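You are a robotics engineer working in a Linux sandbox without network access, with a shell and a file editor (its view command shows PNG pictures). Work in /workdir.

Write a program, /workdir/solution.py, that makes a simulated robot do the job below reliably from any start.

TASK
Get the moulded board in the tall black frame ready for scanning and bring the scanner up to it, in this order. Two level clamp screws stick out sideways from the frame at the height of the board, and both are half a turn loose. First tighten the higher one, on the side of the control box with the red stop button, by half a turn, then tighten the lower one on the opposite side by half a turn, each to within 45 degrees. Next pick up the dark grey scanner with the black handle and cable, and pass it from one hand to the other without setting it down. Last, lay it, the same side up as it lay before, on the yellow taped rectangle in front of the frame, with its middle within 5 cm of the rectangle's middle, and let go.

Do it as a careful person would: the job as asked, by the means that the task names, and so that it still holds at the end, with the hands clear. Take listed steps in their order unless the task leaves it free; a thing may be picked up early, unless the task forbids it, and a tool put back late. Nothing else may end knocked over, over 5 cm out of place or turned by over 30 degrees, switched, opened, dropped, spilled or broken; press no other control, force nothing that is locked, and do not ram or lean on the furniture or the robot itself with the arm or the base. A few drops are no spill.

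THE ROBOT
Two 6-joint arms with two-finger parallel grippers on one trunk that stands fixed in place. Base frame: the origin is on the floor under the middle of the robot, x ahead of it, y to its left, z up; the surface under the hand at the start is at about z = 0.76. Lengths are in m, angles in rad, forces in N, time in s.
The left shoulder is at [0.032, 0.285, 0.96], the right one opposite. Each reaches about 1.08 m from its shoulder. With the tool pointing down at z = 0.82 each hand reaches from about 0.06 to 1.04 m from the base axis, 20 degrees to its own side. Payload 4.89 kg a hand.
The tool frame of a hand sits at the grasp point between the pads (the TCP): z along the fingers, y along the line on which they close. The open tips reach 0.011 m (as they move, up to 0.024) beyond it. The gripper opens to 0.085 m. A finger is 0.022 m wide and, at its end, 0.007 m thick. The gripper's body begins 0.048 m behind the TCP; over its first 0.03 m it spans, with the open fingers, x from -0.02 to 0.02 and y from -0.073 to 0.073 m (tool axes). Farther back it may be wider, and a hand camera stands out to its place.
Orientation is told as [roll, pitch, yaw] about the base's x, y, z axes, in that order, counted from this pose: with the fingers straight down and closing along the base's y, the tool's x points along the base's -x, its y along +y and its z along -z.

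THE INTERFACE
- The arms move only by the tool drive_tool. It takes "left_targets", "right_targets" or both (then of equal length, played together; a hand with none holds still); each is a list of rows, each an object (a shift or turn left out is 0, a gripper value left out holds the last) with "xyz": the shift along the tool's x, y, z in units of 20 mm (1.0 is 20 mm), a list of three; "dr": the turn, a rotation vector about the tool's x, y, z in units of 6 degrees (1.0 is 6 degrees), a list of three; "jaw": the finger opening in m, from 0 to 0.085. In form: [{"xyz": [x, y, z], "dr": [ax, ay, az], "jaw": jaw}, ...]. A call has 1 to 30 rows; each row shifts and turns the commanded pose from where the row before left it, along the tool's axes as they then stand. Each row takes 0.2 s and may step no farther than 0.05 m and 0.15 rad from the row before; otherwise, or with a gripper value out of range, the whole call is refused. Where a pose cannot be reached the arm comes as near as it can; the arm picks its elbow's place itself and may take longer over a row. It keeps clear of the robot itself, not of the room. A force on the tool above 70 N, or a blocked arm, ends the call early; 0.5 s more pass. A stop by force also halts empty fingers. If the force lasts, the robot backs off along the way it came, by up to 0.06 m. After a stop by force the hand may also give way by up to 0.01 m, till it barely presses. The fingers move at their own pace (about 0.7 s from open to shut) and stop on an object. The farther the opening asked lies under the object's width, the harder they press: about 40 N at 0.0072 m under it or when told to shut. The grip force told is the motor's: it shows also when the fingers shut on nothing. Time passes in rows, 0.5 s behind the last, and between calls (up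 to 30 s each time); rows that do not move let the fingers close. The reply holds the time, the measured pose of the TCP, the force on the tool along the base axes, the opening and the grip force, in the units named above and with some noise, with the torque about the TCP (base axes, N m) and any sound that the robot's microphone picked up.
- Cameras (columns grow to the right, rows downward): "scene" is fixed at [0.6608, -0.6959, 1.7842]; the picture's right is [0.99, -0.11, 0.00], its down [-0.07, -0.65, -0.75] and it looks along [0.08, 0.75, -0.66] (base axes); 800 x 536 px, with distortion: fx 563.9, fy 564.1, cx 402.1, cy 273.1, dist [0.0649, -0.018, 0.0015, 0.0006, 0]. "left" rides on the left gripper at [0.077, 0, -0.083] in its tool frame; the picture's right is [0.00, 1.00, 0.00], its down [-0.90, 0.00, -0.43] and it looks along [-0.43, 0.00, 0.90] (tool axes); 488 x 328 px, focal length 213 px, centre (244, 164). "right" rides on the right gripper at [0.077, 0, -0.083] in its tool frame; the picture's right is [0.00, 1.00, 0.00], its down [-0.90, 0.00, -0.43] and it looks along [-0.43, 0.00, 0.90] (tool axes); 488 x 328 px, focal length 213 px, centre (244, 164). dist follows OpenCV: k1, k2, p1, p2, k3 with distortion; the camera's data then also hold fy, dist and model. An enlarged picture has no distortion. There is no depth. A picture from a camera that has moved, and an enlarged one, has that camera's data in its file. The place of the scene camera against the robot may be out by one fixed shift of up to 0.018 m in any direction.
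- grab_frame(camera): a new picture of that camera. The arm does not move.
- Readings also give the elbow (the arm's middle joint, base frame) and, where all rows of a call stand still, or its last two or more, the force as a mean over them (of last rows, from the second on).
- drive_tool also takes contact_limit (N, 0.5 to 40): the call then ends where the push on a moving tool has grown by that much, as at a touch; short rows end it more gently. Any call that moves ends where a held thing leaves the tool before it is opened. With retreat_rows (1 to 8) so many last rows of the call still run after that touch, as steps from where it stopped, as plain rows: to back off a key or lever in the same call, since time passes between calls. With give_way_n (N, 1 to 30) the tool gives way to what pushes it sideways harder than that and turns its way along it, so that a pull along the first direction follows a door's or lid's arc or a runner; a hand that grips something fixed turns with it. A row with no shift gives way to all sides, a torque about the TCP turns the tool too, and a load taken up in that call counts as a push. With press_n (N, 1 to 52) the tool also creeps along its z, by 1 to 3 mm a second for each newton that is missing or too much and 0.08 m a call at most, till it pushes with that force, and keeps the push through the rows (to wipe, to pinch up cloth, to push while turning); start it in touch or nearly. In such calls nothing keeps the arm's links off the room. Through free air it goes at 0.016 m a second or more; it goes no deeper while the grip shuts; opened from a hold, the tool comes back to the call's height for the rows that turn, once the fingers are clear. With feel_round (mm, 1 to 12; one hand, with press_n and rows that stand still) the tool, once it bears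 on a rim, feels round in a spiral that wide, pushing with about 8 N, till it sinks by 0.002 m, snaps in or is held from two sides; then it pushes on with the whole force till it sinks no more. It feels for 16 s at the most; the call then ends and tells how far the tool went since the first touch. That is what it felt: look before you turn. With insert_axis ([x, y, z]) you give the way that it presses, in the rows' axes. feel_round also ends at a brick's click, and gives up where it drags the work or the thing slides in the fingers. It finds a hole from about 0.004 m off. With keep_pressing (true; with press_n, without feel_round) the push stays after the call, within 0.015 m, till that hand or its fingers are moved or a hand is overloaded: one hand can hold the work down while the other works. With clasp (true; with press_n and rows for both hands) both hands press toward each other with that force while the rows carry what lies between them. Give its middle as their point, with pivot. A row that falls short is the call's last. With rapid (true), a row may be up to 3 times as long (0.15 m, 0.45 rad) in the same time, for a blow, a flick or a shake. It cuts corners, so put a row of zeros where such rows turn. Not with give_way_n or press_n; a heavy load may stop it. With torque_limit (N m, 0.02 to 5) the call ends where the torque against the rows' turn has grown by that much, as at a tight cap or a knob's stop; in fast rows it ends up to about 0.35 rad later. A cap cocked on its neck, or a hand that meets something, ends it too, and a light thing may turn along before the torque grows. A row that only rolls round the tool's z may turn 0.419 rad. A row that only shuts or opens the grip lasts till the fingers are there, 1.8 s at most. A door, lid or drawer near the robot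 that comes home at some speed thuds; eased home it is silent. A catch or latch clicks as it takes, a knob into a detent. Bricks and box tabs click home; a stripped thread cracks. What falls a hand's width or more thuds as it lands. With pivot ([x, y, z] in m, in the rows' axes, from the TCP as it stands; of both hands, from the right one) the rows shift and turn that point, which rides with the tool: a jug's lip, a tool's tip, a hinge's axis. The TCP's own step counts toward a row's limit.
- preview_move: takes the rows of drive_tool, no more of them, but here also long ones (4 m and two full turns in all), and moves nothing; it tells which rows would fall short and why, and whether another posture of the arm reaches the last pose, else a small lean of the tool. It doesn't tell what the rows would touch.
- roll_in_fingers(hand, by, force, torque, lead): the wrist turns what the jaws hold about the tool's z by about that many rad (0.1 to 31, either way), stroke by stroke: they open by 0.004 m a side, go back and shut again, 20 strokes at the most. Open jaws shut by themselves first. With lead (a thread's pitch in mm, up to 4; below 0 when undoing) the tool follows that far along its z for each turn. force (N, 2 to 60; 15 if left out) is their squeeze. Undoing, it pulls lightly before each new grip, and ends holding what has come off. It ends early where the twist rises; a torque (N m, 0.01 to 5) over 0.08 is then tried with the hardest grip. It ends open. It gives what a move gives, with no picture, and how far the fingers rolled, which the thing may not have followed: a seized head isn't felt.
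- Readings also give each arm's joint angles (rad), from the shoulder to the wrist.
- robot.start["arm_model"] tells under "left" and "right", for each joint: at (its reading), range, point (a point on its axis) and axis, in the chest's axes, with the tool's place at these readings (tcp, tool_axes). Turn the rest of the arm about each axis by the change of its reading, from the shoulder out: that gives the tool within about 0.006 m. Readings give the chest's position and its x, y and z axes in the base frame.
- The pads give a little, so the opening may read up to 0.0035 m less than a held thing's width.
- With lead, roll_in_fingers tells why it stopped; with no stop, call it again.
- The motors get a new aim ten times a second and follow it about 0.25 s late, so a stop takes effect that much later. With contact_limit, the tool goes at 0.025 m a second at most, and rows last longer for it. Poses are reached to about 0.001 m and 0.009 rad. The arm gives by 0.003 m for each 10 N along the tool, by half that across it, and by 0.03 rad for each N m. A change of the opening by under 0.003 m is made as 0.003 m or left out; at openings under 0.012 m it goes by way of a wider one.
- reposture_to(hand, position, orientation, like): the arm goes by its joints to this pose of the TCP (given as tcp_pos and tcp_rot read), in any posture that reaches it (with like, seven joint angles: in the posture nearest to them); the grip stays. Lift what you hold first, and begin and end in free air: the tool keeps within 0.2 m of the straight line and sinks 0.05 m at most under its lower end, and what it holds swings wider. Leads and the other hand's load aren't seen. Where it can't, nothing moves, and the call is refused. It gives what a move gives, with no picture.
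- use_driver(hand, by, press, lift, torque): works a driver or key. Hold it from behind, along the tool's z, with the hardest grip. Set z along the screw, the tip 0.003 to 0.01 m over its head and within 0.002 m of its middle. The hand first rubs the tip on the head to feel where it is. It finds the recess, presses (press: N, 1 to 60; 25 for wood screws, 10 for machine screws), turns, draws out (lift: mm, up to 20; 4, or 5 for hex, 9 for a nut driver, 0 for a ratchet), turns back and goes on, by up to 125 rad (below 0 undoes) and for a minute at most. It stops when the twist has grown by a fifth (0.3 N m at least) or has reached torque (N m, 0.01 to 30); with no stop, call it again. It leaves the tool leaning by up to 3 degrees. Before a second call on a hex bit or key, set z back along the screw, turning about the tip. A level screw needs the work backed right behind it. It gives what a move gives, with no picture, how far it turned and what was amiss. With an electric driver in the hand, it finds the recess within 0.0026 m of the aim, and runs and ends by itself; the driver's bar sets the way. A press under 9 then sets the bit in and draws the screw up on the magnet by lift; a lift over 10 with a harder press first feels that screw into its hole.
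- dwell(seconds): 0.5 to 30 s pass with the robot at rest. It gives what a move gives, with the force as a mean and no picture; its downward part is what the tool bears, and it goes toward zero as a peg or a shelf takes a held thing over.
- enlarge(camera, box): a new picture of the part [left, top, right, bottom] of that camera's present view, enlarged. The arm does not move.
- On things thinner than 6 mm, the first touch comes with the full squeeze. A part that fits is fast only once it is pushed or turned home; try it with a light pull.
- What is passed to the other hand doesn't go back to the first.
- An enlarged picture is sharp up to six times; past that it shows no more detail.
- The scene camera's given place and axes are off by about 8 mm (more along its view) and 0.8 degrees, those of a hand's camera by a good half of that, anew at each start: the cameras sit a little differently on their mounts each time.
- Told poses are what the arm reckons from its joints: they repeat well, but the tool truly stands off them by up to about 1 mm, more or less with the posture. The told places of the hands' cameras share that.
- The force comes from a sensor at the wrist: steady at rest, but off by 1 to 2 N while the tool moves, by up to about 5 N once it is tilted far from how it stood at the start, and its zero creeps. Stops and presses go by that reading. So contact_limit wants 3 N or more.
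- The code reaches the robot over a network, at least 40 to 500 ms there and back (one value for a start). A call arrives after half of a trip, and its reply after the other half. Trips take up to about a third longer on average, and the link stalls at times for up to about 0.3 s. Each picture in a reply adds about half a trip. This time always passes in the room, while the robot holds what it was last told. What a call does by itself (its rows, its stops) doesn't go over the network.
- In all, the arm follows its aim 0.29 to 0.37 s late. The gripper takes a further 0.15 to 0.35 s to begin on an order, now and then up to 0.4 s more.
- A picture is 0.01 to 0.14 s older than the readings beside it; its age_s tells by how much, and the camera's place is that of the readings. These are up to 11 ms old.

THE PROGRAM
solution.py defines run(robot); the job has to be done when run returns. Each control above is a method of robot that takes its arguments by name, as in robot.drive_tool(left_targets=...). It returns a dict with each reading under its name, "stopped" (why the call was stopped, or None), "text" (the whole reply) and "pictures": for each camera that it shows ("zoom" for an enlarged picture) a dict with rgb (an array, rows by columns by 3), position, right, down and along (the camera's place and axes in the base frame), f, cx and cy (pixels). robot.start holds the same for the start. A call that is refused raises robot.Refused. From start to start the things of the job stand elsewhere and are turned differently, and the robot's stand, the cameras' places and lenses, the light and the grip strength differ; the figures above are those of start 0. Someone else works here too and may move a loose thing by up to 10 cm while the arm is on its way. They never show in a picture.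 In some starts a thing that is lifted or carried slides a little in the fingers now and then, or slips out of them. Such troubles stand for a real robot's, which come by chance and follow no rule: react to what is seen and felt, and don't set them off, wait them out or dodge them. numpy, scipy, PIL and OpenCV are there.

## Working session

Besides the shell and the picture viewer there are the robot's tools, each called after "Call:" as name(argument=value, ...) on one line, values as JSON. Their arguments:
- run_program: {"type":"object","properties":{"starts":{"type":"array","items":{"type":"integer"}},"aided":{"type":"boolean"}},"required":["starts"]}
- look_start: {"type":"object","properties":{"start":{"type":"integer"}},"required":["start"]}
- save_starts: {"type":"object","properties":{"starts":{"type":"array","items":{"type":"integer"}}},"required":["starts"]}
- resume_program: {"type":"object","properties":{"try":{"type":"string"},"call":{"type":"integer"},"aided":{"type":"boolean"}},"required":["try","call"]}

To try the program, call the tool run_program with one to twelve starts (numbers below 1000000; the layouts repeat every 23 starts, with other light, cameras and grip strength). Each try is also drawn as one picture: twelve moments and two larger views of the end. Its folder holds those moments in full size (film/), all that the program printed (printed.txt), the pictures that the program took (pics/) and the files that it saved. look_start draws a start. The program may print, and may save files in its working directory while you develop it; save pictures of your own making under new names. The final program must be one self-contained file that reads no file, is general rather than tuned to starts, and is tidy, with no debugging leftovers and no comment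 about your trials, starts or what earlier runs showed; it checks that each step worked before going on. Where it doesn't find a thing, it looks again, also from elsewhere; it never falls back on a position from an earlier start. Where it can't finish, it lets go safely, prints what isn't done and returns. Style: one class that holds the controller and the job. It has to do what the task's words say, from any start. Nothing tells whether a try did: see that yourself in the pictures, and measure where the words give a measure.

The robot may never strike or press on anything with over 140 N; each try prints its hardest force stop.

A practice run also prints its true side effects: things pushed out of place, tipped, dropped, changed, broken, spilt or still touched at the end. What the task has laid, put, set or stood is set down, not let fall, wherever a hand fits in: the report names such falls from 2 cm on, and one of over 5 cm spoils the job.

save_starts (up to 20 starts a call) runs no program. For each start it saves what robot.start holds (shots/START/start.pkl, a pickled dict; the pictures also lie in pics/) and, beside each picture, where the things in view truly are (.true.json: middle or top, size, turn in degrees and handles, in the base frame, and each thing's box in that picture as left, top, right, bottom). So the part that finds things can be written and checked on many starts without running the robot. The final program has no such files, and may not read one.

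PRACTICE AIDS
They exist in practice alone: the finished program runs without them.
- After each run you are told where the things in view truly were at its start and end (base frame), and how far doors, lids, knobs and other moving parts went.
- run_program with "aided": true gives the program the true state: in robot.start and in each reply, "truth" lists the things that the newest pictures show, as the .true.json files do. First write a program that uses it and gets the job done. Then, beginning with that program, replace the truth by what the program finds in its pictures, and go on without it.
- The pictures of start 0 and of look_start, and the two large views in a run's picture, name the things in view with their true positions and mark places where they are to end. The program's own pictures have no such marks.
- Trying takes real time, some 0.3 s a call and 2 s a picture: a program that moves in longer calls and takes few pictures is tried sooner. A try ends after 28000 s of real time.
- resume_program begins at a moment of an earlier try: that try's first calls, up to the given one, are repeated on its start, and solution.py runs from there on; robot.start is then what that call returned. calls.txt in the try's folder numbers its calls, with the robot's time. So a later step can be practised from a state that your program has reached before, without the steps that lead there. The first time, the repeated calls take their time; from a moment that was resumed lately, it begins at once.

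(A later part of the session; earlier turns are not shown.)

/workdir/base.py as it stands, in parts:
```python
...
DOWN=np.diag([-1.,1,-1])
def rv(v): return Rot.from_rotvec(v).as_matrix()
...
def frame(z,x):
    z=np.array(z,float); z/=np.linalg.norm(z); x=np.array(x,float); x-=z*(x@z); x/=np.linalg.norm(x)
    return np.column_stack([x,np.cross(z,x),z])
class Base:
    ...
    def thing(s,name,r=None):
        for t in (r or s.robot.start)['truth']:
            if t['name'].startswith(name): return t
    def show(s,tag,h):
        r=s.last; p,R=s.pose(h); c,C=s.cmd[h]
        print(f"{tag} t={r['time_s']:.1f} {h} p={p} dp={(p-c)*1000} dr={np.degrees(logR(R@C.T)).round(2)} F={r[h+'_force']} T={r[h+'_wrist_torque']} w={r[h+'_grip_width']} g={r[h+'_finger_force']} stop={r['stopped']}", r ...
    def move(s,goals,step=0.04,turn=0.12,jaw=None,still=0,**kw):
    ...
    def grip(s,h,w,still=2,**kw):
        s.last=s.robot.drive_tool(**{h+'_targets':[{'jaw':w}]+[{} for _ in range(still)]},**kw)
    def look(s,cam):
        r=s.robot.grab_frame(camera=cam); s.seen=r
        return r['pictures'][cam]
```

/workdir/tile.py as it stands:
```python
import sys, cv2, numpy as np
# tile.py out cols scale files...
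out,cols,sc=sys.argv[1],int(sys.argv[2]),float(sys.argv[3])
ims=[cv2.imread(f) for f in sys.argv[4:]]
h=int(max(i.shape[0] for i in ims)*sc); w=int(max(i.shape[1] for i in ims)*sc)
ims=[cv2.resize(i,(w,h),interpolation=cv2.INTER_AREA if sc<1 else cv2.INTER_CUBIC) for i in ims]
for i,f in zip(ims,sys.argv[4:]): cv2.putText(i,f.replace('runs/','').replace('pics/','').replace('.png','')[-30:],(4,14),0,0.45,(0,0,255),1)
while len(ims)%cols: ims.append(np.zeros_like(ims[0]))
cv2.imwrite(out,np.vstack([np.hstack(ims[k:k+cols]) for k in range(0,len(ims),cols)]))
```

```bash
cd /workdir; head -80 runs/004_start2/printed.txt | cut -c1-220; ls runs/004_start2/pics/*.png | xargs -n1 basename | tr '\n' ' '
```

```text
time_s: 3.4
left_tcp_pos: [0.6194, 0.2495, 1.2004]
left_tcp_rot: [0.009, -1.129, -0.005]
left_force: [-1.6, 1.8, 0.6]
left_wrist_torque: [-0.2, -0.02, -0.28]
left_grip_width: 0.0852
left_finger_force: 0.0
left_joint angles: [0.108, -0.093, 0.0, 2.112, 3.145, 1.674, 0.044]
left_elbow: [0.02, 0.4169, 1.383]
right_tcp_pos: [0.619, -0.2503, 1.1997]
right_tcp_rot: [0.007, -1.131, -0.005]
right_force: [0.9, 1.0, 0.8]
right_wrist_torque: [-0.1, 0.01, -0.17]
right_grip_width: 0.0852
right_finger_force: 0.1
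right_joint angles: [0.101, -0.096, 0.0, 2.115, 3.15, 1.66, 0.045]
right_elbow: [0.019, -0.417, 1.383]
left joints allow a turn about the tool's z of: [2.967, -2.967]
right joints allow a turn about the tool's z of: [2.967, -2.967]
chest position: [0.0, 0.0001, 0.96]
chest axes: [[1.0, -0.0001, 0.0001], [0.0001, 1.0, 0.0], [-0.0001, 0.0, 1.0]]
dict_keys(['stopped', 'text', 'time_s', 'left_tcp_pos', 'left_tcp_rot', 'left_force', 'left_wrist_torque', 'left_grip_width', 'left_finger_force', 'left_joint angles', 'left_elbow', 'right_tcp_pos', 'right_tcp_rot', 'rig
far t=3.4 left p=[0.6194 0.2495 1.2004] dp=[-0.6 -0.5  0.4] dr=[0.22 0.1  0.18] F=[-1.6, 1.8, 0.6] T=[-0.2, -0.02, -0.28] w=0.0852 g=0.0 stop=None 
far t=3.4 right p=[ 0.619  -0.2503  1.1997] dp=[-1.  -0.3 -0.3] dr=[ 0.17 -0.01  0.08] F=[0.9, 1.0, 0.8] T=[-0.1, 0.01, -0.17] w=0.0852 g=0.1 stop=None 
taken dict_keys(['stopped', 'text', 'taken', 'truth', 'pictures'])
near t=7.7 left p=[0.8157 0.257  1.1681] dp=[-0.3  0.   0.1] dr=[ 0.23  0.1  -0.01] F=[-2.0, 1.7, 0.5] T=[-0.13, 0.05, -0.28] w=0.0852 g=0.1 stop=None 
near t=7.7 right p=[ 0.8146 -0.2765  1.1202] dp=[-0.4 -0.5 -0.8] dr=[ 0.11  0.1  -0.33] F=[1.4, 0.8, -0.4] T=[-0.05, -0.25, -0.22] w=0.0852 g=0.1 stop=None 
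near t=10.0 left p=[0.9453 0.2561 1.1685] dp=[-0.7 -0.9  0.5] dr=[ 0.11  0.1  -0.01] F=[-1.6, 1.5, 0.6] T=[-0.13, 0.07, -0.25] w=0.0852 g=0.1 stop=None 
near t=10.0 right p=[ 0.9438 -0.2766  1.12  ] dp=[-1.2 -0.6 -1. ] dr=[ 0.23  0.22 -0.27] F=[1.1, -0.1, 1.5] T=[-0.04, 0.05, -0.08] w=0.0852 g=0.1 stop=None 
near t=12.1 left p=[1.0156 0.256  1.1671] dp=[-0.4 -1.  -0.9] dr=[ 0.11  0.22 -0.01] F=[-2.0, 1.5, 0.8] T=[-0.13, 0.08, -0.22] w=0.0852 g=0.0 stop=None 
near t=12.1 right p=[ 1.0143 -0.2769  1.1198] dp=[-0.7 -0.9 -1.2] dr=[ 0.23  0.22 -0.27] F=[1.1, -0.5, 1.1] T=[-0.05, 0.0, -0.04] w=0.0852 g=0.1 stop=None 
pre t=14.6 left p=[1.0229 0.2566 1.1945] dp=[-0.6976 -0.4     0.004 ] dr=[ 0.    0.02 -0.01] F=[-1.1, 1.7, 0.5] T=[-0.24, -0.03, -0.24] w=0.0348 g=0.1 stop=None 
in t=16.2 left p=[1.0586 0.2563 1.1717] dp=[-0.6156 -0.7    -0.5394] dr=[ 0.    0.02 -0.01] F=[-0.9, 1.2, 0.2] T=[-0.18, -0.09, -0.17] w=0.0348 g=0.2 stop=None 
grip t=18.3 left p=[1.0589 0.2563 1.1721] dp=[-0.3156 -0.7    -0.1394] dr=[ 0.    0.02 -0.01] F=[0.3, 1.1, 2.4] T=[-0.18, -0.14, -0.17] w=0.0135 g=27.8 stop=None 
turn t=20.6 left p=[1.058  0.2564 1.1708] dp=[-0.5314 -0.6    -0.0669] dr=[ 0.    0.02 -0.01] F=[-0.8, 2.0, 4.5] T=[-0.18, -0.1, -0.29] w=0.0135 g=27.7 stop=None 
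turn t=22.7 left p=[1.0576 0.2561 1.1695] dp=[-0.5215 -0.9     0.1108] dr=[ 0.    0.07 -0.01] F=[-0.8, 1.7, 4.2] T=[-0.2, 0.08, -0.27] w=0.0135 g=27.7 stop=None 
turn t=24.8 left p=[1.0576 0.2563 1.168 ] dp=[-0.4012 -0.7     0.1396] dr=[-0.   -0.1  -0.01] F=[-0.7, 2.1, 4.9] T=[-0.09, 0.17, -0.35] w=0.0135 g=27.8 stop=None 
turn t=26.8 left p=[1.0578 0.2562 1.1664] dp=[-0.3748 -0.8     0.0633] dr=[-0.   -0.1  -0.01] F=[-1.7, 2.0, 4.6] T=[-0.08, 0.25, -0.31] w=0.0135 g=27.8 stop=None 
[134.0, 180.0, None, None, 0.0005, 0.0006, 0.0, None, 0.0, 0.0, None, None, -0.0, None, None]
open t=29.0 left p=[1.0576 0.2561 1.1655] dp=[-0.5748 -0.9    -0.8367] dr=[-0.   -0.1  -0.01] F=[-1.6, 2.0, 1.3] T=[-0.08, 0.22, -0.32] w=0.0357 g=0.0 stop=None 
back t=31.6 left p=[1.0588 0.2566 1.1717] dp=[-0.4156 -0.4    -0.5394] dr=[-0.    0.19  0.1 ] F=[-1.4, 1.0, 0.4] T=[-0.17, -0.09, -0.15] w=0.0357 g=0.0 stop=None 
grip t=33.5 left p=[1.0589 0.2566 1.1722] dp=[-0.3156 -0.4    -0.0394] dr=[-0.    0.07  0.1 ] F=[-0.2, 0.6, 2.5] T=[-0.15, -0.07, -0.08] w=0.0132 g=27.8 stop=None 
turn t=35.6 left p=[1.0583 0.257  1.1708] dp=[-0.2314  0.     -0.0669] dr=[-0.    0.13  0.1 ] F=[-0.2, 1.3, 4.7] T=[-0.25, -0.01, -0.2] w=0.0132 g=27.8 stop=None 
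turn t=37.6 left p=[1.0579 0.2566 1.1695] dp=[-0.2215 -0.4     0.1108] dr=[-0.    0.24  0.1 ] F=[2.0, 2.7, 4.5] T=[-0.17, 0.08, -0.34] w=0.0132 g=28.0 stop=None 
turn t=39.7 left p=[1.0577 0.2564 1.1679] dp=[-0.3012 -0.6     0.0396] dr=[-0.    0.01  0.1 ] F=[-0.2, 2.1, 5.0] T=[-0.23, 0.18, -0.34] w=0.0132 g=27.7 stop=None 
turn t=41.7 left p=[1.0576 0.2564 1.1666] dp=[-0.5748 -0.6     0.2633] dr=[ 0.  -0.1  0.1] F=[-1.6, 2.5, 4.9] T=[-0.02, 0.3, -0.37] w=0.0132 g=27.9 stop=None 
[89.9, 180.0, None, None, 0.0003, 0.0006, 0.0, None, 0.0, 0.0, None, None, -0.0, None, None]
open t=44.1 left p=[1.0579 0.2564 1.1656] dp=[-0.2748 -0.6    -0.7367] dr=[ 0.  -0.1  0.1] F=[-1.3, 2.2, 2.1] T=[-0.06, 0.33, -0.33] w=0.0357 g=0.1 stop=None 
back t=46.8 left p=[1.0584 0.257  1.1713] dp=[-0.8156  0.     -0.9394] dr=[-0.    0.13  0.22] F=[-1.6, 1.5, 0.5] T=[-0.2, -0.07, -0.22] w=0.0357 g=0.0 stop=None 
grip t=48.9 left p=[1.0587 0.2566 1.1724] dp=[-0.5156 -0.4     0.1606] dr=[-0.    0.02  0.22] F=[0.4, 0.8, 2.7] T=[-0.15, -0.11, -0.15] w=0.0135 g=28.0 stop=None 
turn t=50.9 left p=[1.0579 0.2568 1.1711] dp=[-0.6314 -0.2     0.2331] dr=[-0.    0.19  0.22] F=[-0.2, 1.5, 3.8] T=[-0.24, -0.06, -0.26] w=0.0135 g=27.7 stop=None 
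turn t=53.0 left p=[1.0573 0.2567 1.1698] dp=[-0.8215 -0.3     0.4108] dr=[-0.    0.3   0.22] F=[-1.1, 1.1, 4.3] T=[-0.26, 0.13, -0.23] w=0.0135 g=27.5 stop=None 
turn t=55.1 left p=[1.0574 0.2566 1.1681] dp=[-0.6012 -0.4     0.2396] dr=[-0.    0.19  0.22] F=[-1.1, 1.7, 4.6] T=[-0.18, 0.15, -0.33] w=0.0135 g=27.2 stop=None 
turn t=57.2 left p=[1.0573 0.2568 1.1665] dp=[-0.8748 -0.2     0.1633] dr=[-0.    0.19  0.22] F=[-1.3, 2.0, 4.7] T=[-0.21, 0.26, -0.34] w=0.0135 g=28.5 stop=None 
[42.8, 180.0, None, None, 0.0001, 0.0006, 0.0, None, 0.1, 0.0, None, None, -0.0, None, None]
open t=59.4 left p=[1.0576 0.2566 1.1656] dp=[-0.5748 -0.4    -0.7367] dr=[-0.    0.19  0.22] F=[-1.9, 2.1, 1.7] T=[-0.07, 0.28, -0.31] w=0.0357 g=0.0 stop=None 
back t=62.0 left p=[1.0586 0.2564 1.171 ] dp=[-0.6156 -0.6    -1.2394] dr=[ 0.    0.02 -0.01] F=[-0.9, 1.8, 0.4] T=[-0.21, -0.04, -0.25] w=0.0357 g=0.0 stop=None 
grip t=64.1 left p=[1.0587 0.2564 1.1725] dp=[-0.5156 -0.6     0.2606] dr=[ 0.   -0.1   0.05] F=[0.9, 1.3, 3.0] T=[-0.21, -0.07, -0.21] w=0.0132 g=27.7 stop=None 
turn t=66.1 left p=[1.058  0.2565 1.1708] dp=[-0.5314 -0.5    -0.0669] dr=[ 0.11  0.13 -0.01] F=[-0.6, 1.4, 4.2] T=[-0.21, -0.02, -0.26] w=0.0132 g=27.9 stop=None 
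turn t=68.2 left p=[1.0575 0.2563 1.1697] dp=[-0.6215 -0.7     0.3108] dr=[ 0.    0.3  -0.01] F=[1.0, -0.4, 3.3] T=[-0.13, -0.01, -0.23] w=0.0132 g=27.4 stop=None 
turn t=70.2 left p=[1.0572 0.2564 1.1679] dp=[-0.8012 -0.6     0.0396] dr=[-0.   -0.04 -0.01] F=[-0.3, 1.5, 6.1] T=[-0.1, 0.2, -0.29] w=0.0132 g=27.7 stop=None 
turn t=72.3 left p=[1.0574 0.2563 1.1664] dp=[-0.7748 -0.7     0.0633] dr=[ 0.    0.41 -0.01] F=[-1.4, 1.9, 4.3] T=[-0.06, 0.28, -0.31] w=0.0132 g=28.1 stop=None 
[-0.7, 180.0, None, None, -0.0, 0.0006, 0.0, None, 0.1, 0.0, None, None, -0.0, None, None]
open t=74.6 left p=[1.0572 0.2563 1.1647] dp=[-0.9748 -0.7    -1.6367] dr=[ 0.    0.41 -0.01] F=[-2.1, 1.9, 2.2] T=[-0.09, 0.36, -0.29] w=0.0357 g=0.1 stop=None 
back t=77.3 left p=[1.0584 0.2565 1.1706] dp=[-0.8156 -0.5    -1.6394] dr=[0.11 0.02 0.1 ] F=[-1.6, 1.2, 0.0] T=[-0.19, -0.13, -0.18] w=0.0357 g=0.1 stop=None 
grip t=79.3 left p=[1.0589 0.2565 1.1723] dp=[-0.3156 -0.5     0.0606] dr=[ 0.11 -0.21  0.1 ] F=[1.5, 0.6, 2.3] T=[-0.15, -0.2, -0.11] w=0.0135 g=27.4 stop=None 
turn t=81.4 left p=[1.0584 0.2564 1.1709] dp=[-0.1314 -0.6     0.0331] dr=[0.11 0.07 0.1 ] F=[5.9, -0.2, 5.1] T=[-0.13, -0.13, -0.17] w=0.0135 g=27.8 stop=None 
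turn t=83.5 left p=[1.0576 0.2564 1.1694] dp=[-0.5215 -0.6     0.0108] dr=[ 0.11 -0.1   0.1 ] F=[4.9, 0.3, 5.6] T=[-0.11, 0.06, -0.26] w=0.0135 g=27.7 stop=None 
turn t=85.5 left p=[1.0576 0.2562 1.168 ] dp=[-0.4012 -0.8     0.1396] dr=[0.06 0.07 0.1 ] F=[4.8, 0.9, 6.5] T=[-0.19, 0.19, -0.33] w=0.0135 g=27.7 stop=None 
turn t=87.6 left p=[1.0578 0.2565 1.1666] dp=[-0.3748 -0.5     0.2633] dr=[0.11 0.3  0.1 ] F=[4.7, 0.2, 6.2] T=[-0.08, 0.24, -0.24] w=0.0135 g=27.9 stop=None 
[-48.9, 180.0, None, None, -0.0002, 0.0006, 0.0, None, 0.1, 0.0, None, None, -0.0, None, None]
open t=90.3 left p=[1.0578 0.2564 1.1666] dp=[-0.3748 -0.6     0.2633] dr=[0.11 0.41 0.1 ] F=[-1.5, 1.6, 1.7] T=[-0.1, 0.25, -0.25] w=0.0357 g=0.1 stop=None 
back t=93.0 left p=[1.0578 0.256  1.1701] dp=[-1.4156 -1.     -2.1394] dr=[0.29 0.07 0.22] F=[-1.4, 1.2, 0.5] T=[-0.17, -0.07, -0.18] w=0.0357 g=0.0 stop=None 
pre t=98.4 right p=[ 1.0157 -0.2771  1.1093] dp=[-0.3926 -1.1    -1.3044] dr=[ 0.    0.19 -0.22] F=[0.7, 0.8, 0.8] T=[-0.04, -0.1, -0.26] w=0.0357 g=0.0 stop=None 
in t=100.0 right p=[ 1.0564 -0.2764  1.118 ] dp=[-0.7748 -0.4    -1.3367] dr=[ 0.    0.19 -0.22] F=[1.1, 0.5, 1.2] T=[-0.02, -0.03, -0.17] w=0.0357 g=0.0 stop=None 
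grip t=102.1 right p=[ 1.0563 -0.2764  1.1185] dp=[-0.8748 -0.4    -0.8367] dr=[ 0.    0.19 -0.22] F=[0.7, 0.2, 2.2] T=[-0.05, -0.18, -0.17] w=0.0132 g=27.9 stop=None 
turn t=104.5 right p=[ 1.0561 -0.2762  1.1204] dp=[-0.9012 -0.2    -0.4604] dr=[ 0.    0.13 -0.22] F=[1.0, 0.9, 4.8] T=[-0.01, -0.14, -0.22] w=0.0132 g=27.8 stop=None 
turn t=106.6 right p=[ 1.0566 -0.276   1.1222] dp=[-0.5215  0.     -0.1892] dr=[-0.   -0.33 -0.22] F=[1.7, 1.1, 4.5] T=[-0.07, -0.25, -0.22] w=0.0132 g=27.8 stop=None 
turn t=108.6 right p=[ 1.0568 -0.2762  1.1239] dp=[-0.7314 -0.2     0.0331] dr=[-0.06  0.02 -0.22] F=[1.9, 2.0, 4.5] T=[-0.05, -0.16, -0.26] w=0.0132 g=28.0 stop=None 
turn t=110.7 right p=[ 1.0576 -0.2762  1.1257] dp=[-0.6156 -0.2     0.4606] dr=[-0.11 -0.1  -0.22] F=[2.4, 1.8, 4.9] T=[-0.13, -0.24, -0.22] w=0.0132 g=27.6 stop=None 
000_left.png 000_right.png 000_scene.png 002_left.png 003_right.png 006_left.png 007_right.png 009_left.png 010_right.png 012_left.png 013_right.png 018_left.png 025_left.png 035_left.png 045_left.png 056_left.png 066_left.png 077_right.png 083_right.png 093_right.png 103_right.png 113_right.png 122_right.png 
```

```bash
cd /workdir; P=runs/004_start2/pics; python3 tile.py view/t.png 4 1.0 $P/002_left.png $P/006_left.png $P/009_left.png $P/012_left.png $P/003_right.png $P/007_right.png $P/010_right.png $P/013_right.png $P/018_left.png $P/025_left.png $P/077_right.png $P/083_right.png
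```

```text
(no output)
```

View /workdir/view/t.png

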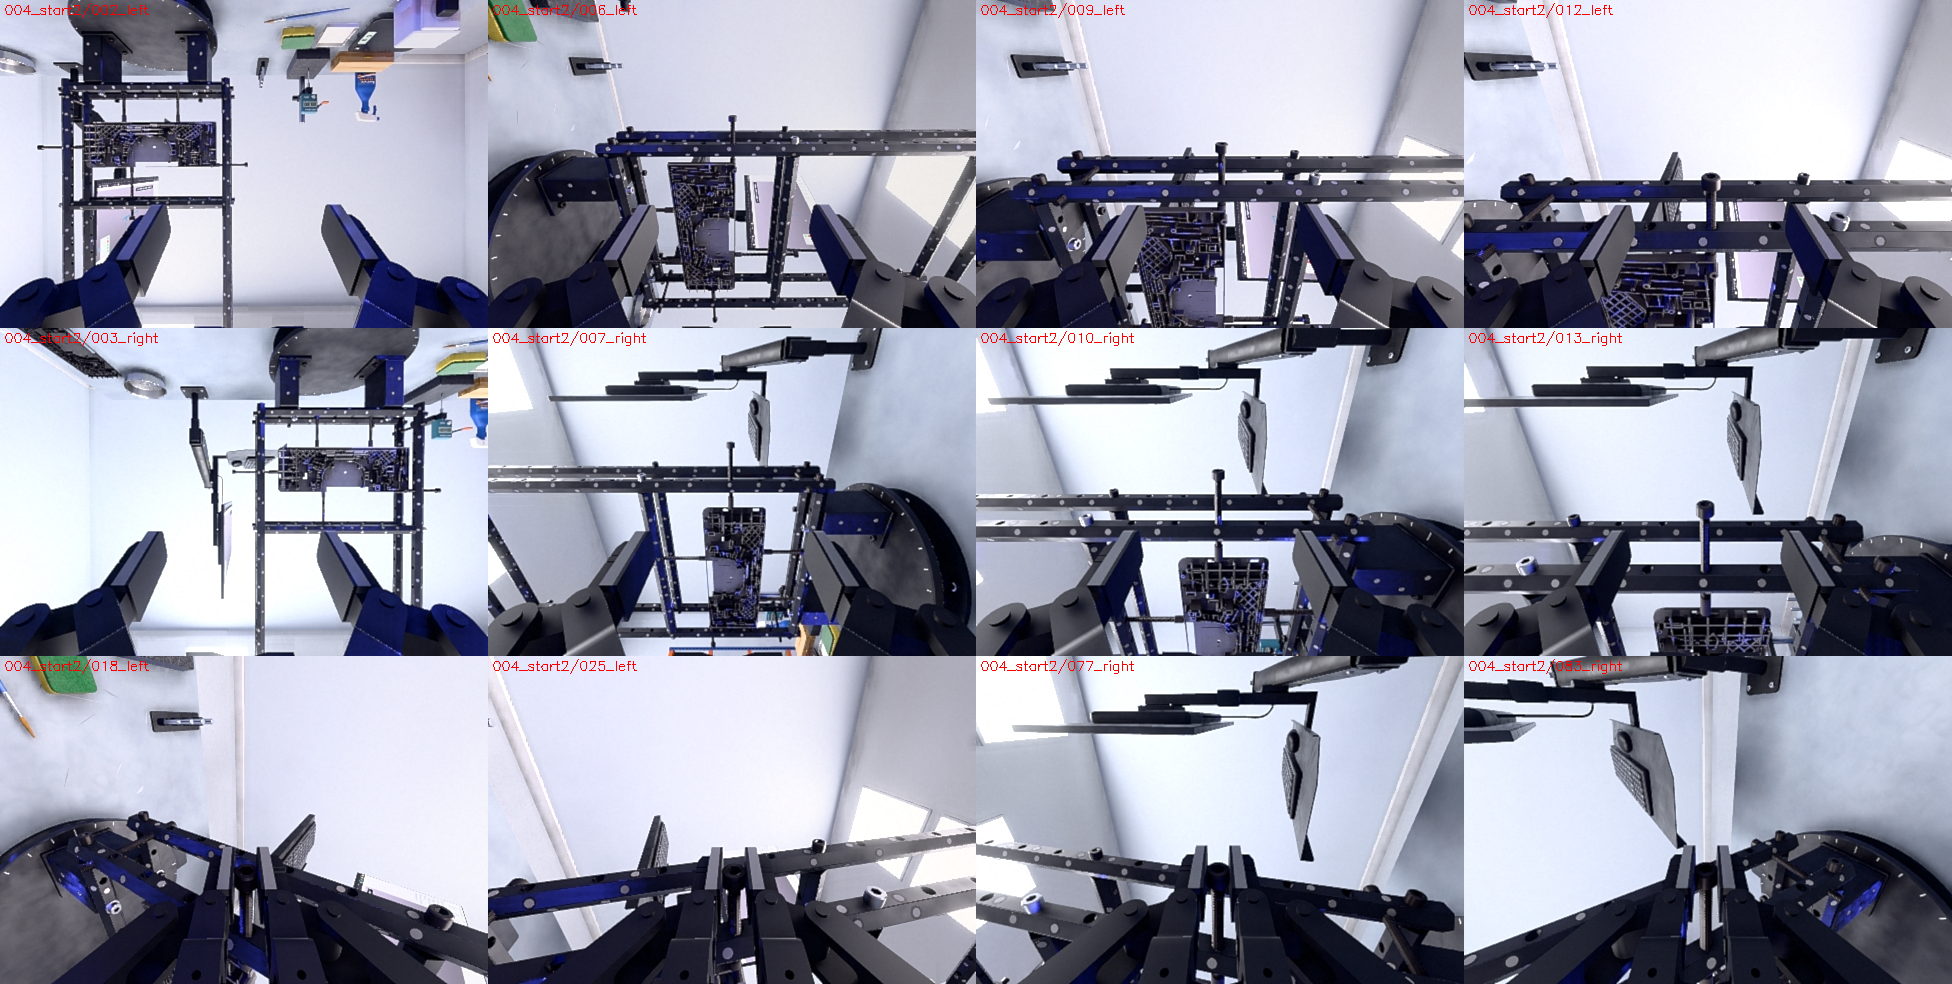

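```bash
cd /workdir; cat > e2.py <<'E'
def run(robot):
    b=Base(robot)
    sc=b.thing('scanner'); c=np.array(sc['centre']); Y=rv([0,0,np.radians(sc['yaw'])])
    b.move({'left':(np.array([0.4,0.45,1.25]),DOWN)})
    h='right'
    def camat(pos,tilt=0.4445):
        R=rv([0,tilt,0])@DOWN
        return {h:(np.array(pos)-R@[0.077,0,-0.083],R)}
    seen={}
    for d,t in (([0,0,0.3],.4445),([-0.2,0,0.2],-0.35),([0,-0.2,0.25],.4445),([0,0.2,0.25],.4445)):
        b.move(camat(c+d,t),still=2)
        b.look(h)
        for t in b.seen['truth']: seen[t['name']]=t
        if d[1]==0: r=robot.enlarge(camera=h,box=[94,64,394,264])
        elif d[1]<0: r=robot.enlarge(camera=h,box=[244,74,487,254])
        else: r=robot.enlarge(camera=h,box=[0,74,244,254])
        for t in r['truth']: seen[t['name']]=t
    for t in seen.values(): print(t)
E
cat base.py e2.py > solution.py
```

```text
(no output)
```

Call:
run_program(starts=[2], aided=true)

```text
start 2: the program ran to its end; ended at 16 s after 13 calls; force stops 0; side effects: none; picture: runs/005_start2/film.png
truly, at the start (base frame, m): upper clamp screw middle [1.066, 0.232, 1.168], turned to 180.0 degrees (shut 0.0, open 720.0); lower clamp screw middle [1.065, -0.24, 1.121], turned to 180.0 degrees (shut 0.0, open 720.0); scanner tool head middle [0.682, 0.025, 0.792], turned 6.0 degrees; taped scan spot top [0.795, 0.02, 0.76], turned -90.0 degrees
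truly, at the end (base frame, m): upper clamp screw middle [1.066, 0.232, 1.168], turned to 180.0 degrees (shut 0.0, open 720.0); lower clamp screw middle [1.065, -0.24, 1.121], turned to 180.0 degrees (shut 0.0, open 720.0); scanner tool head middle [0.682, 0.025, 0.792], turned 6.0 degrees; taped scan spot top [0.795, 0.02, 0.76], turned -90.0 degrees; scan button middle [0.767, 0.049, 0.789], slid to -0.0 (shut 0.0, open 0.003); scanner lead middle [0.657, 0.257, 0.767]; moulded board middle [1.057, 0.01, 1.116], turned -90.0 degrees; target frame middle [1.1, 0.0, 1.055], turned to 0.0 degrees (shut 0.0, open 270.0); scanner plug middle [0.65, 0.443, 0.8], turned 0.0 degrees; power switch middle [0.563, 0.503, 0.841], turned to 13.0 degrees (shut -13.0, open 13.0); long clamp pad middle [1.067, -0.041, 1.18], slid to 0.0 (shut 0.0, open 0.002); save button middle [0.555, 0.55, 0.842], slid to -0.0 (shut 0.0, open 0.003)
truly, parts that move: upper clamp screw turns from 0 (shut) to 720 (open) degrees: 180 at the start, 180 to 180 on the way, 180 at the end; lower clamp screw turns from 0 (shut) to 720 (open) degrees: 180 at the start, 180 to 180 on the way, 180 at the end; power switch turns from -13 (shut) to 13 (open) degrees: 13 at the start, 13 to 13 on the way, 13 at the end; save button slides from 0 (shut) to 3 (open) mm: -0 at the start, -0 to -0 on the way, -0 at the end; scan button slides from 0 (shut) to 3 (open) mm: -0 at the start, -0 to -0 on the way, -0 at the end; target frame turns from 0 (shut) to 270 (open) degrees: 0 at the start, 0 to 0 on the way, 0 at the end; long clamp pad slides from 0 (shut) to 2 (open) mm: 0 at the start, 0 to 0 on the way, 0 at the end; lower clamp pad slides from 0 (shut) to 2 (open) mm: 0.6 at the start, 0.6 to 0.6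 on the way, 0.6 at the end
{'name': 'upper clamp screw', 'centre': [1.066, 0.232, 1.168], 'handles': [[1.066, 0.257, 1.168]], 'moves': 'turns', 'axis': [0.0, 1.0, 0.0], 'pivot': [1.066, 0.252, 1.168], 'now': 180.0, 'shut_open': [0.0, 720.0]}
{'name': 'lower clamp screw', 'centre': [1.065, -0.24, 1.121], 'handles': [[1.065, -0.276, 1.121]], 'moves': 'turns', 'axis': [0.0, -1.0, 0.0], 'pivot': [1.065, -0.271, 1.121], 'now': 180.0, 'shut_open': [0.0, 720.0]}
{'name': 'scanner tool head', 'centre': [0.682, 0.025, 0.792], 'size': [0.23, 0.2, 0.064], 'yaw': 6.0, 'tilt': 0, 'foot_top_z': [0.76, 0.824]}
{'name': 'taped scan spot', 'top': [0.795, 0.02, 0.76], 'size': [0.25, 0.22], 'yaw': -90.0}
{'name': 'scan button', 'centre': [0.767, 0.049, 0.789], 'handles': [[0.767, 0.046, 0.789]], 'moves': 'slides', 'axis': [-0.1, 0.99, -0.03], 'now': -0.0, 'shut_open': [0.0, 0.003]}
{'name': 'scanner lead', 'centre': [0.657, 0.257, 0.767], 'corners': [[0.89, 0.242, 0.763], [0.65, 0.42, 0.8], [0.461, 0.295, 0.763], [0.527, 0.068, 0.783]], 'top_z': 0.801}
{'name': 'moulded board', 'centre': [1.057, 0.01, 1.116], 'size': [0.34, 0.03, 0.12], 'yaw': -90.0, 'tilt': 0, 'foot_top_z': [1.055, 1.176]}
{'name': 'target frame', 'centre': [1.1, 0.0, 1.055], 'moves': 'turns', 'axis': [0.0, 0.0, 1.0], 'pivot': [1.1, 0.0, 0.828], 'now': 0.0, 'shut_open': [0.0, 270.0]}
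{'name': 'long clamp pad', 'centre': [1.067, -0.041, 1.18], 'moves': 'slides', 'axis': [0.0, 0.0, 1.0], 'now': 0.0, 'shut_open': [0.0, 0.002]}
{'name': 'lower clamp pad', 'centre': [1.065, -0.173, 1.121], 'moves': 'slides', 'axis': [0.0, -1.0, 0.0], 'now': 0.0006, 'shut_open': [0.0, 0.002]}
{'name': 'five mm hex key', 'centre': [0.98, 0.27, 0.762], 'size': [0.085, 0.033, 0.005], 'yaw': -20.0, 'tilt': 0, 'foot_top_z': [0.76, 0.765]}
{'name': 'power switch', 'centre': [0.563, 0.503, 0.841], 'handles': [[0.563, 0.503, 0.845]], 'moves': 'turns', 'axis': [0.0, 1.0, 0.0], 'pivot': [0.562, 0.503, 0.839], 'now': 13.0, 'shut_open': [-13.0, 13.0]}
{'name': 'target plate', 'centre': [0.61, -0.4, 0.764], 'size': [0.22, 0.22, 0.008], 'yaw': -90.0, 'tilt': 0, 'foot_top_z': [0.76, 0.768]}
{'name': 'calibration plate', 'centre': [0.875, -0.42, 0.766], 'size': [0.24, 0.18, 0.012], 'yaw': -87.0, 'tilt': 0, 'foot_top_z': [0.76, 0.772]}
{'name': 'scanner plug', 'centre': [0.65, 0.443, 0.8], 'size': [0.019, 0.019, 0.05], 'yaw': 0.0, 'tilt': 90, 'foot_top_z': [0.79, 0.81]}
```

```bash
cd /workdir; P=runs/005_start2/pics; python3 tile.py view/t.png 2 1.7 $P/*zoom.png
```

```text
(no output)
```

View /workdir/view/t.png

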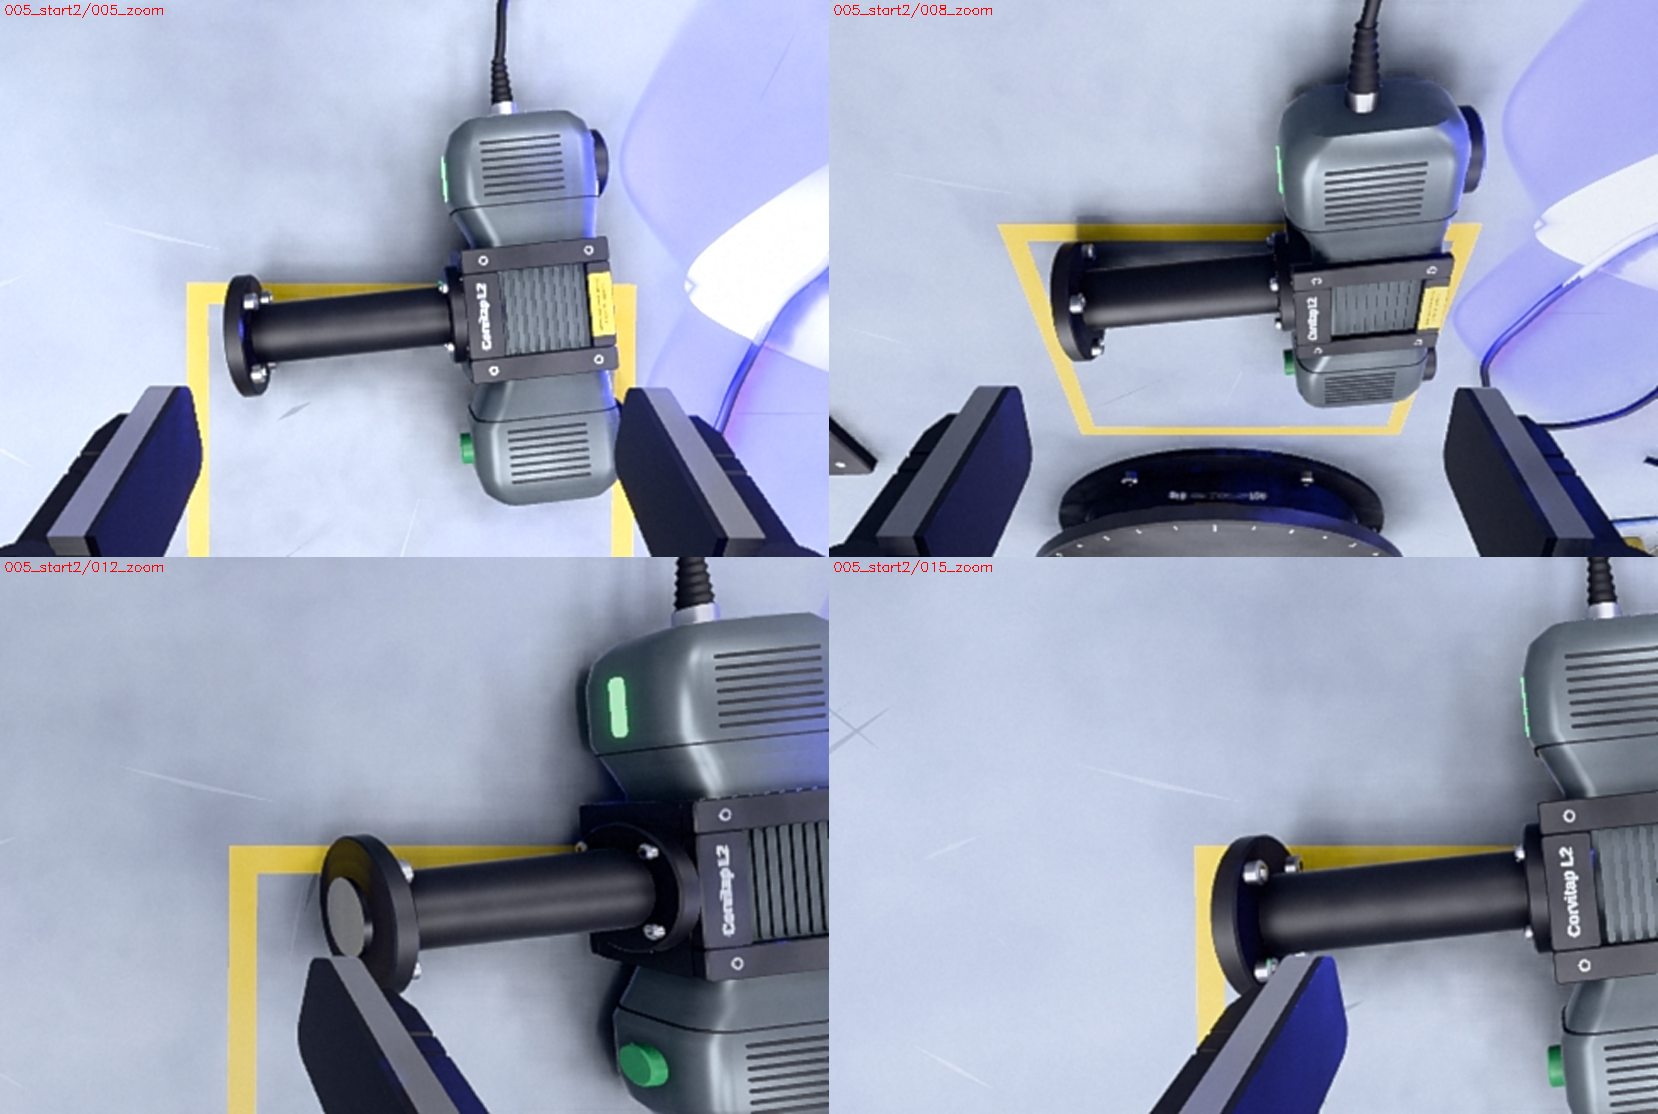

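```bash
cd /workdir; cat > vis.py <<'E'
import numpy as np, cv2, json
def load(path):
    p=json.load(open(path.replace('.png','.json')))
    p={k:(np.array(v) if isinstance(v,list) else v) for k,v in p.items()}
    p['rgb']=cv2.imread(path)[:,:,::-1].copy(); return p
def project(p,X):
    d=np.asarray(X,float)-p['position']
    z=d@p['along']; x=d@p['right']/z; y=d@p['down']/z
    if 'dist' in p:
        k1,k2,p1,p2,k3=p['dist']; r=x*x+y*y; g=1+r*(k1+r*(k2+r*k3))
        x,y=x*g+2*p1*x*y+p2*(r+2*x*x),y*g+p1*(r+2*y*y)+2*p2*x*y
    return np.stack([p['cx']+p['f']*x,p['cy']+p.get('fy',p['f'])*y],-1)
def rect(p,O,U,V,us,vs):
    X=O+us[None,:,None]*U+vs[:,None,None]*V
    uv=project(p,X).astype(np.float32)-0.5
    return cv2.remap(p['rgb'],uv[...,0],uv[...,1],cv2.INTER_CUBIC)
E
cat > /tmp/a.py <<'E'
import sys; sys.path.insert(0,'/workdir')
from vis import *
p=load('runs/005_start2/pics/005_zoom.png')
a=np.radians(6); U=np.array([np.cos(a),np.sin(a),0]); V=np.array([-np.sin(a),np.cos(a),0])
out=[]
for z in (0.792,0.822):
    us=np.arange(-0.15,0.13,1/3000); vs=np.arange(0.12,-0.12,-1/3000)
    im=rect(p,np.array([0.682,0.025,z]),U,V,us,vs)[:,:,::-1].copy()
    im=(255*(im/255)**0.7).astype(np.uint8)
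    for k in range(-14,13,2):
        x=int((k/100+0.15)*3000); cv2.line(im,(x,0),(x,719),(0,0,255),1); cv2.putText(im,str(k),(x+2,12),0,.4,(0,0,255))
        y=int((0.12-k/100)*3000); cv2.line(im,(0,y),(839,y),(0,0,255),1); cv2.putText(im,str(k),(2,y-2),0,.4,(0,0,255))
    out.append(im)
cv2.imwrite('view/t.png',np.hstack(out))
E
python3 /tmp/a.py
```

```text
(no output)
```

View /workdir/view/t.png

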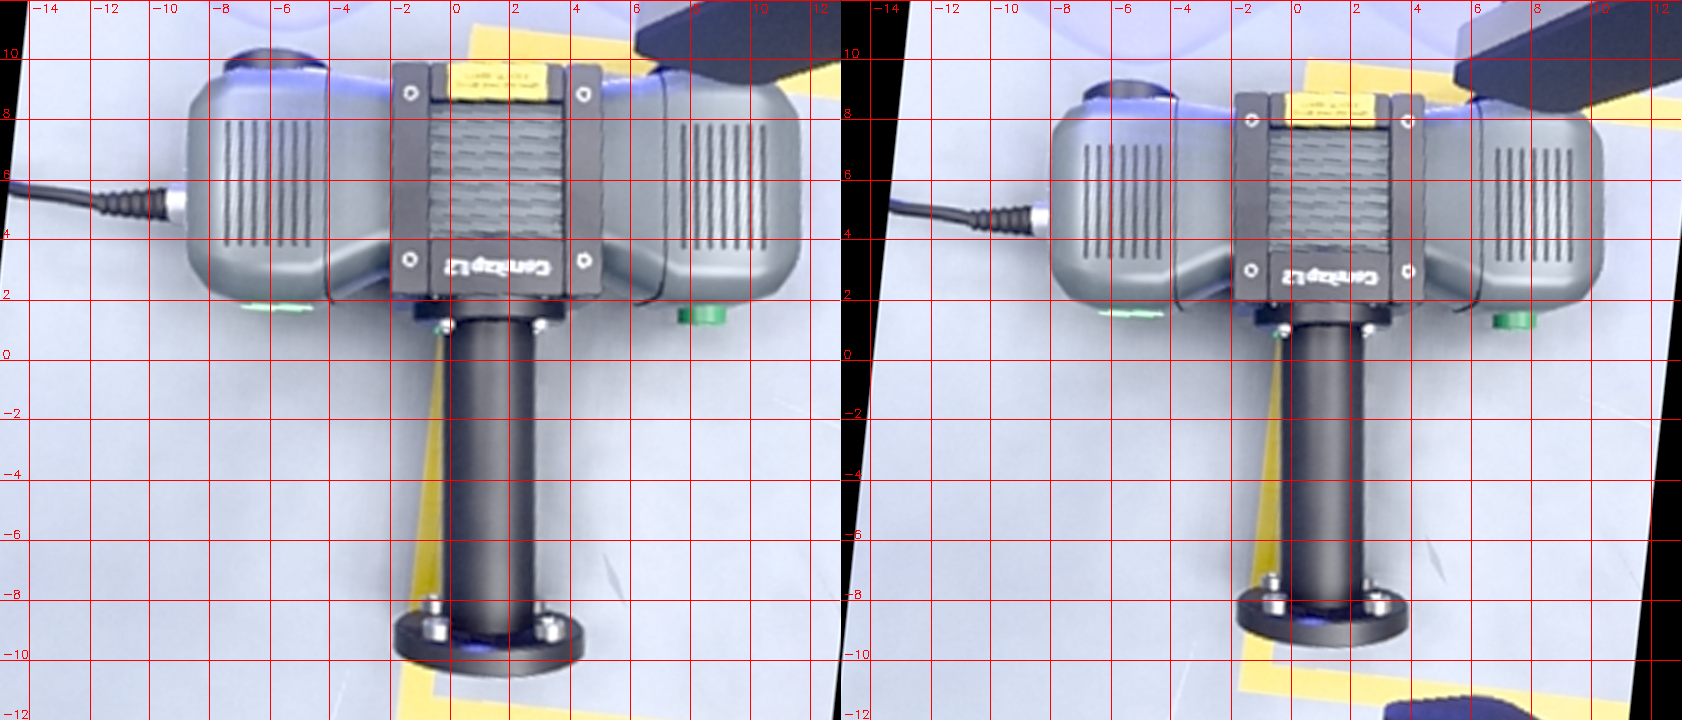

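```bash
cd /workdir; cat > e3.py <<'E'
def run(robot):
    b=Base(robot)
    b.move({'left':(np.array([0.4,0.45,1.25]),DOWN)})
    h='right'
    sc=b.thing('scanner')
    def tr():
        b.look('scene'); t=b.thing('scanner tool',b.seen); print('   truth',t); return t
    for name,loc,x,w in (('H1',[0.014,-0.008,0.005],[0,-1,0],0.06),('N',[0.014-0.043,0.057,0.005],[-1,0,0],0.085),('H2',[0.014,-0.05,0.005],[0,-1,0],0.06)):
        c=np.array(sc['centre']); Y=rv([0,0,np.radians(sc['yaw'])])
        p=c+Y@loc; R=Y@frame([0,0,-1],x)
        b.move({h:(p+[0,0,0.1],R)},jaw=w,still=2); b.show(name+' above',h)
        b.move({h:(p,R)},still=3,contact_limit=10); b.show('at',h)
        b.grip(h,0,still=3); b.show('grip',h); b.look(h); tr()
        b.move({h:(p+[0,0,0.04],R)},step=0.008,still=3); b.show('lift',h); tr()
        b.last=robot.dwell(seconds=10); b.show('dwell',h); tr(); b.look(h)
        b.move({h:(p,R)},step=0.008,still=3,contact_limit=20); b.show('down',h)
        b.grip(h,w); b.show('open',h)
        b.move({h:(p+[0,0,0.1],R)}); sc=tr()
E
cat base.py e3.py > solution.py
```

```text
(no output)
```

Call:
run_program(starts=[2], aided=true)

```text
start 2: the program ran to its end; ended at 104 s after 43 calls; force stops 0; side effects: none; picture: runs/006_start2/film.png
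truly, at the start (base frame, m): upper clamp screw middle [1.066, 0.232, 1.168], turned to 180.0 degrees (shut 0.0, open 720.0); lower clamp screw middle [1.065, -0.24, 1.121], turned to 180.0 degrees (shut 0.0, open 720.0); scanner tool head middle [0.682, 0.025, 0.792], turned 6.0 degrees; taped scan spot top [0.795, 0.02, 0.76], turned -90.0 degrees
truly, at the end (base frame, m): upper clamp screw middle [1.066, 0.232, 1.168], turned to 180.0 degrees (shut 0.0, open 720.0); lower clamp screw middle [1.065, -0.24, 1.121], turned to 180.0 degrees (shut 0.0, open 720.0); scanner tool head middle [0.678, 0.026, 0.792], turned 8.0 degrees; taped scan spot top [0.795, 0.02, 0.76], turned -90.0 degrees; scanner lead middle [0.655, 0.254, 0.767]; target plate middle [0.61, -0.4, 0.764], turned -90.0 degrees; five mm hex key middle [0.98, 0.27, 0.762], turned -20.0 degrees; moulded board middle [1.057, 0.01, 1.116], turned -90.0 degrees; target frame middle [1.1, 0.0, 1.055], turned to 0.0 degrees (shut 0.0, open 270.0); power switch middle [0.563, 0.503, 0.841], turned to 13.0 degrees (shut -13.0, open 13.0); save button middle [0.555, 0.55, 0.842], slid to -0.0 (shut 0.0, open 0.003)
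truly, parts that move: upper clamp screw turns from 0 (shut) to 720 (open) degrees: 180 at the start, 180 to 180 on the way, 180 at the end; lower clamp screw turns from 0 (shut) to 720 (open) degrees: 180 at the start, 180 to 180 on the way, 180 at the end; power switch turns from -13 (shut) to 13 (open) degrees: 13 at the start, 13 to 13 on the way, 13 at the end; save button slides from 0 (shut) to 3 (open) mm: -0 at the start, -0 to -0 on the way, -0 at the end; scan button slides from 0 (shut) to 3 (open) mm: -0 at the start, -0 to -0 on the way, -0 at the end; target frame turns from 0 (shut) to 270 (open) degrees: 0 at the start, 0 to 0 on the way, 0 at the end
 the force on the tool changed by as much as was asked; the commanded pose now lies on the row's line, as far along as the tool got
down t=65.7 right p=[0.6464 0.079  0.8046] dp=[0. 0. 0.] dr=[0. 0. 0.] F=[0.7, 1.4, -7.4] T=[0.05, 0.17, -0.01] w=0.0732 g=25.2 stop=stopped in row 7 (right hand): the force on the tool changed by as much as was asked; the commanded pose now lies on the row's line, as far along as the tool got 
open t=67.5 right p=[0.6464 0.079  0.8047] dp=[0.  0.  0.1] dr=[0. 0. 0.] F=[-0.5, 0.2, 0.2] T=[-0.03, -0.1, 0.0] w=0.0849 g=0.0 stop=None 
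   truth {'name': 'scanner tool head', 'centre': [0.679, 0.027, 0.792], 'size': [0.23, 0.2, 0.064], 'yaw': 8.0, 'tilt': 0, 'foot_top_z': [0.76, 0.824]}
H2 above t=73.3 right p=[ 0.6998 -0.0206  0.8975] dp=[-0.0224 -0.035   0.5   ] dr=[ 0.15 -0.27 -0.14] F=[-0.1, 0.5, -0.5] T=[-0.07, 0.0, 0.0] w=0.06 g=0.0 stop=None 
at t=78.8 right p=[ 0.6997 -0.0206  0.7978] dp=[-0.1224 -0.035   0.8   ] dr=[ 0.15 -0.27 -0.14] F=[-0.2, -0.7, -0.4] T=[0.1, -0.04, 0.02] w=0.06 g=0.0 stop=None 
grip t=81.1 right p=[ 0.6998 -0.0206  0.798 ] dp=[-0.0224 -0.035   1.    ] dr=[ 0.15 -0.27 -0.2 ] F=[-0.5, -0.6, 3.0] T=[0.15, 0.01, 0.03] w=0.0315 g=27.9 stop=None 
   truth {'name': 'scanner tool head', 'centre': [0.678, 0.027, 0.792], 'size': [0.23, 0.2, 0.064], 'yaw': 8.0, 'tilt': 0, 'foot_top_z': [0.76, 0.824]}
lift t=84.4 right p=[ 0.6998 -0.0205  0.8378] dp=[-0.0224  0.065   0.8   ] dr=[-0.19 -0.32 -0.2 ] F=[-0.3, 2.1, -5.7] T=[-0.32, -0.04, -0.14] w=0.0315 g=27.7 stop=None 
   truth {'name': 'scanner tool head', 'centre': [0.678, 0.025, 0.818], 'size': [0.23, 0.2, 0.064], 'yaw': 8.0, 'tilt': 17, 'foot_top_z': [0.757, 0.878]}
dwell t=95.4 right p=[ 0.6998 -0.0207  0.8383] dp=[-0.0224 -0.135   1.3   ] dr=[ 0.06 -0.4  -0.08] F=[0.8, 1.0, -5.8] T=[-0.18, -0.11, -0.21] w=0.0315 g=27.6 stop=None 
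   truth {'name': 'scanner tool head', 'centre': [0.678, 0.025, 0.818], 'size': [0.23, 0.2, 0.064], 'yaw': 8.0, 'tilt': 17, 'foot_top_z': [0.757, 0.879]}
down t=99.1 right p=[ 0.6996 -0.0211  0.7984] dp=[-0.2224 -0.535   1.4   ] dr=[ 0.26 -0.2  -0.2 ] F=[-0.5, -0.2, -1.7] T=[0.15, -0.03, -0.04] w=0.0315 g=27.5 stop=None 
open t=102.0 right p=[ 0.6995 -0.0211  0.7986] dp=[-0.3224 -0.535   1.6   ] dr=[-0.08 -0.24 -0.08] F=[-0.7, 0.7, -0.3] T=[-0.08, -0.13, -0.02] w=0.06 g=0.1 stop=None 
   truth {'name': 'scanner tool head', 'centre': [0.678, 0.026, 0.792], 'size': [0.23, 0.2, 0.064], 'yaw': 8.0, 'tilt': 0, 'foot_top_z': [0.76, 0.824]}
```

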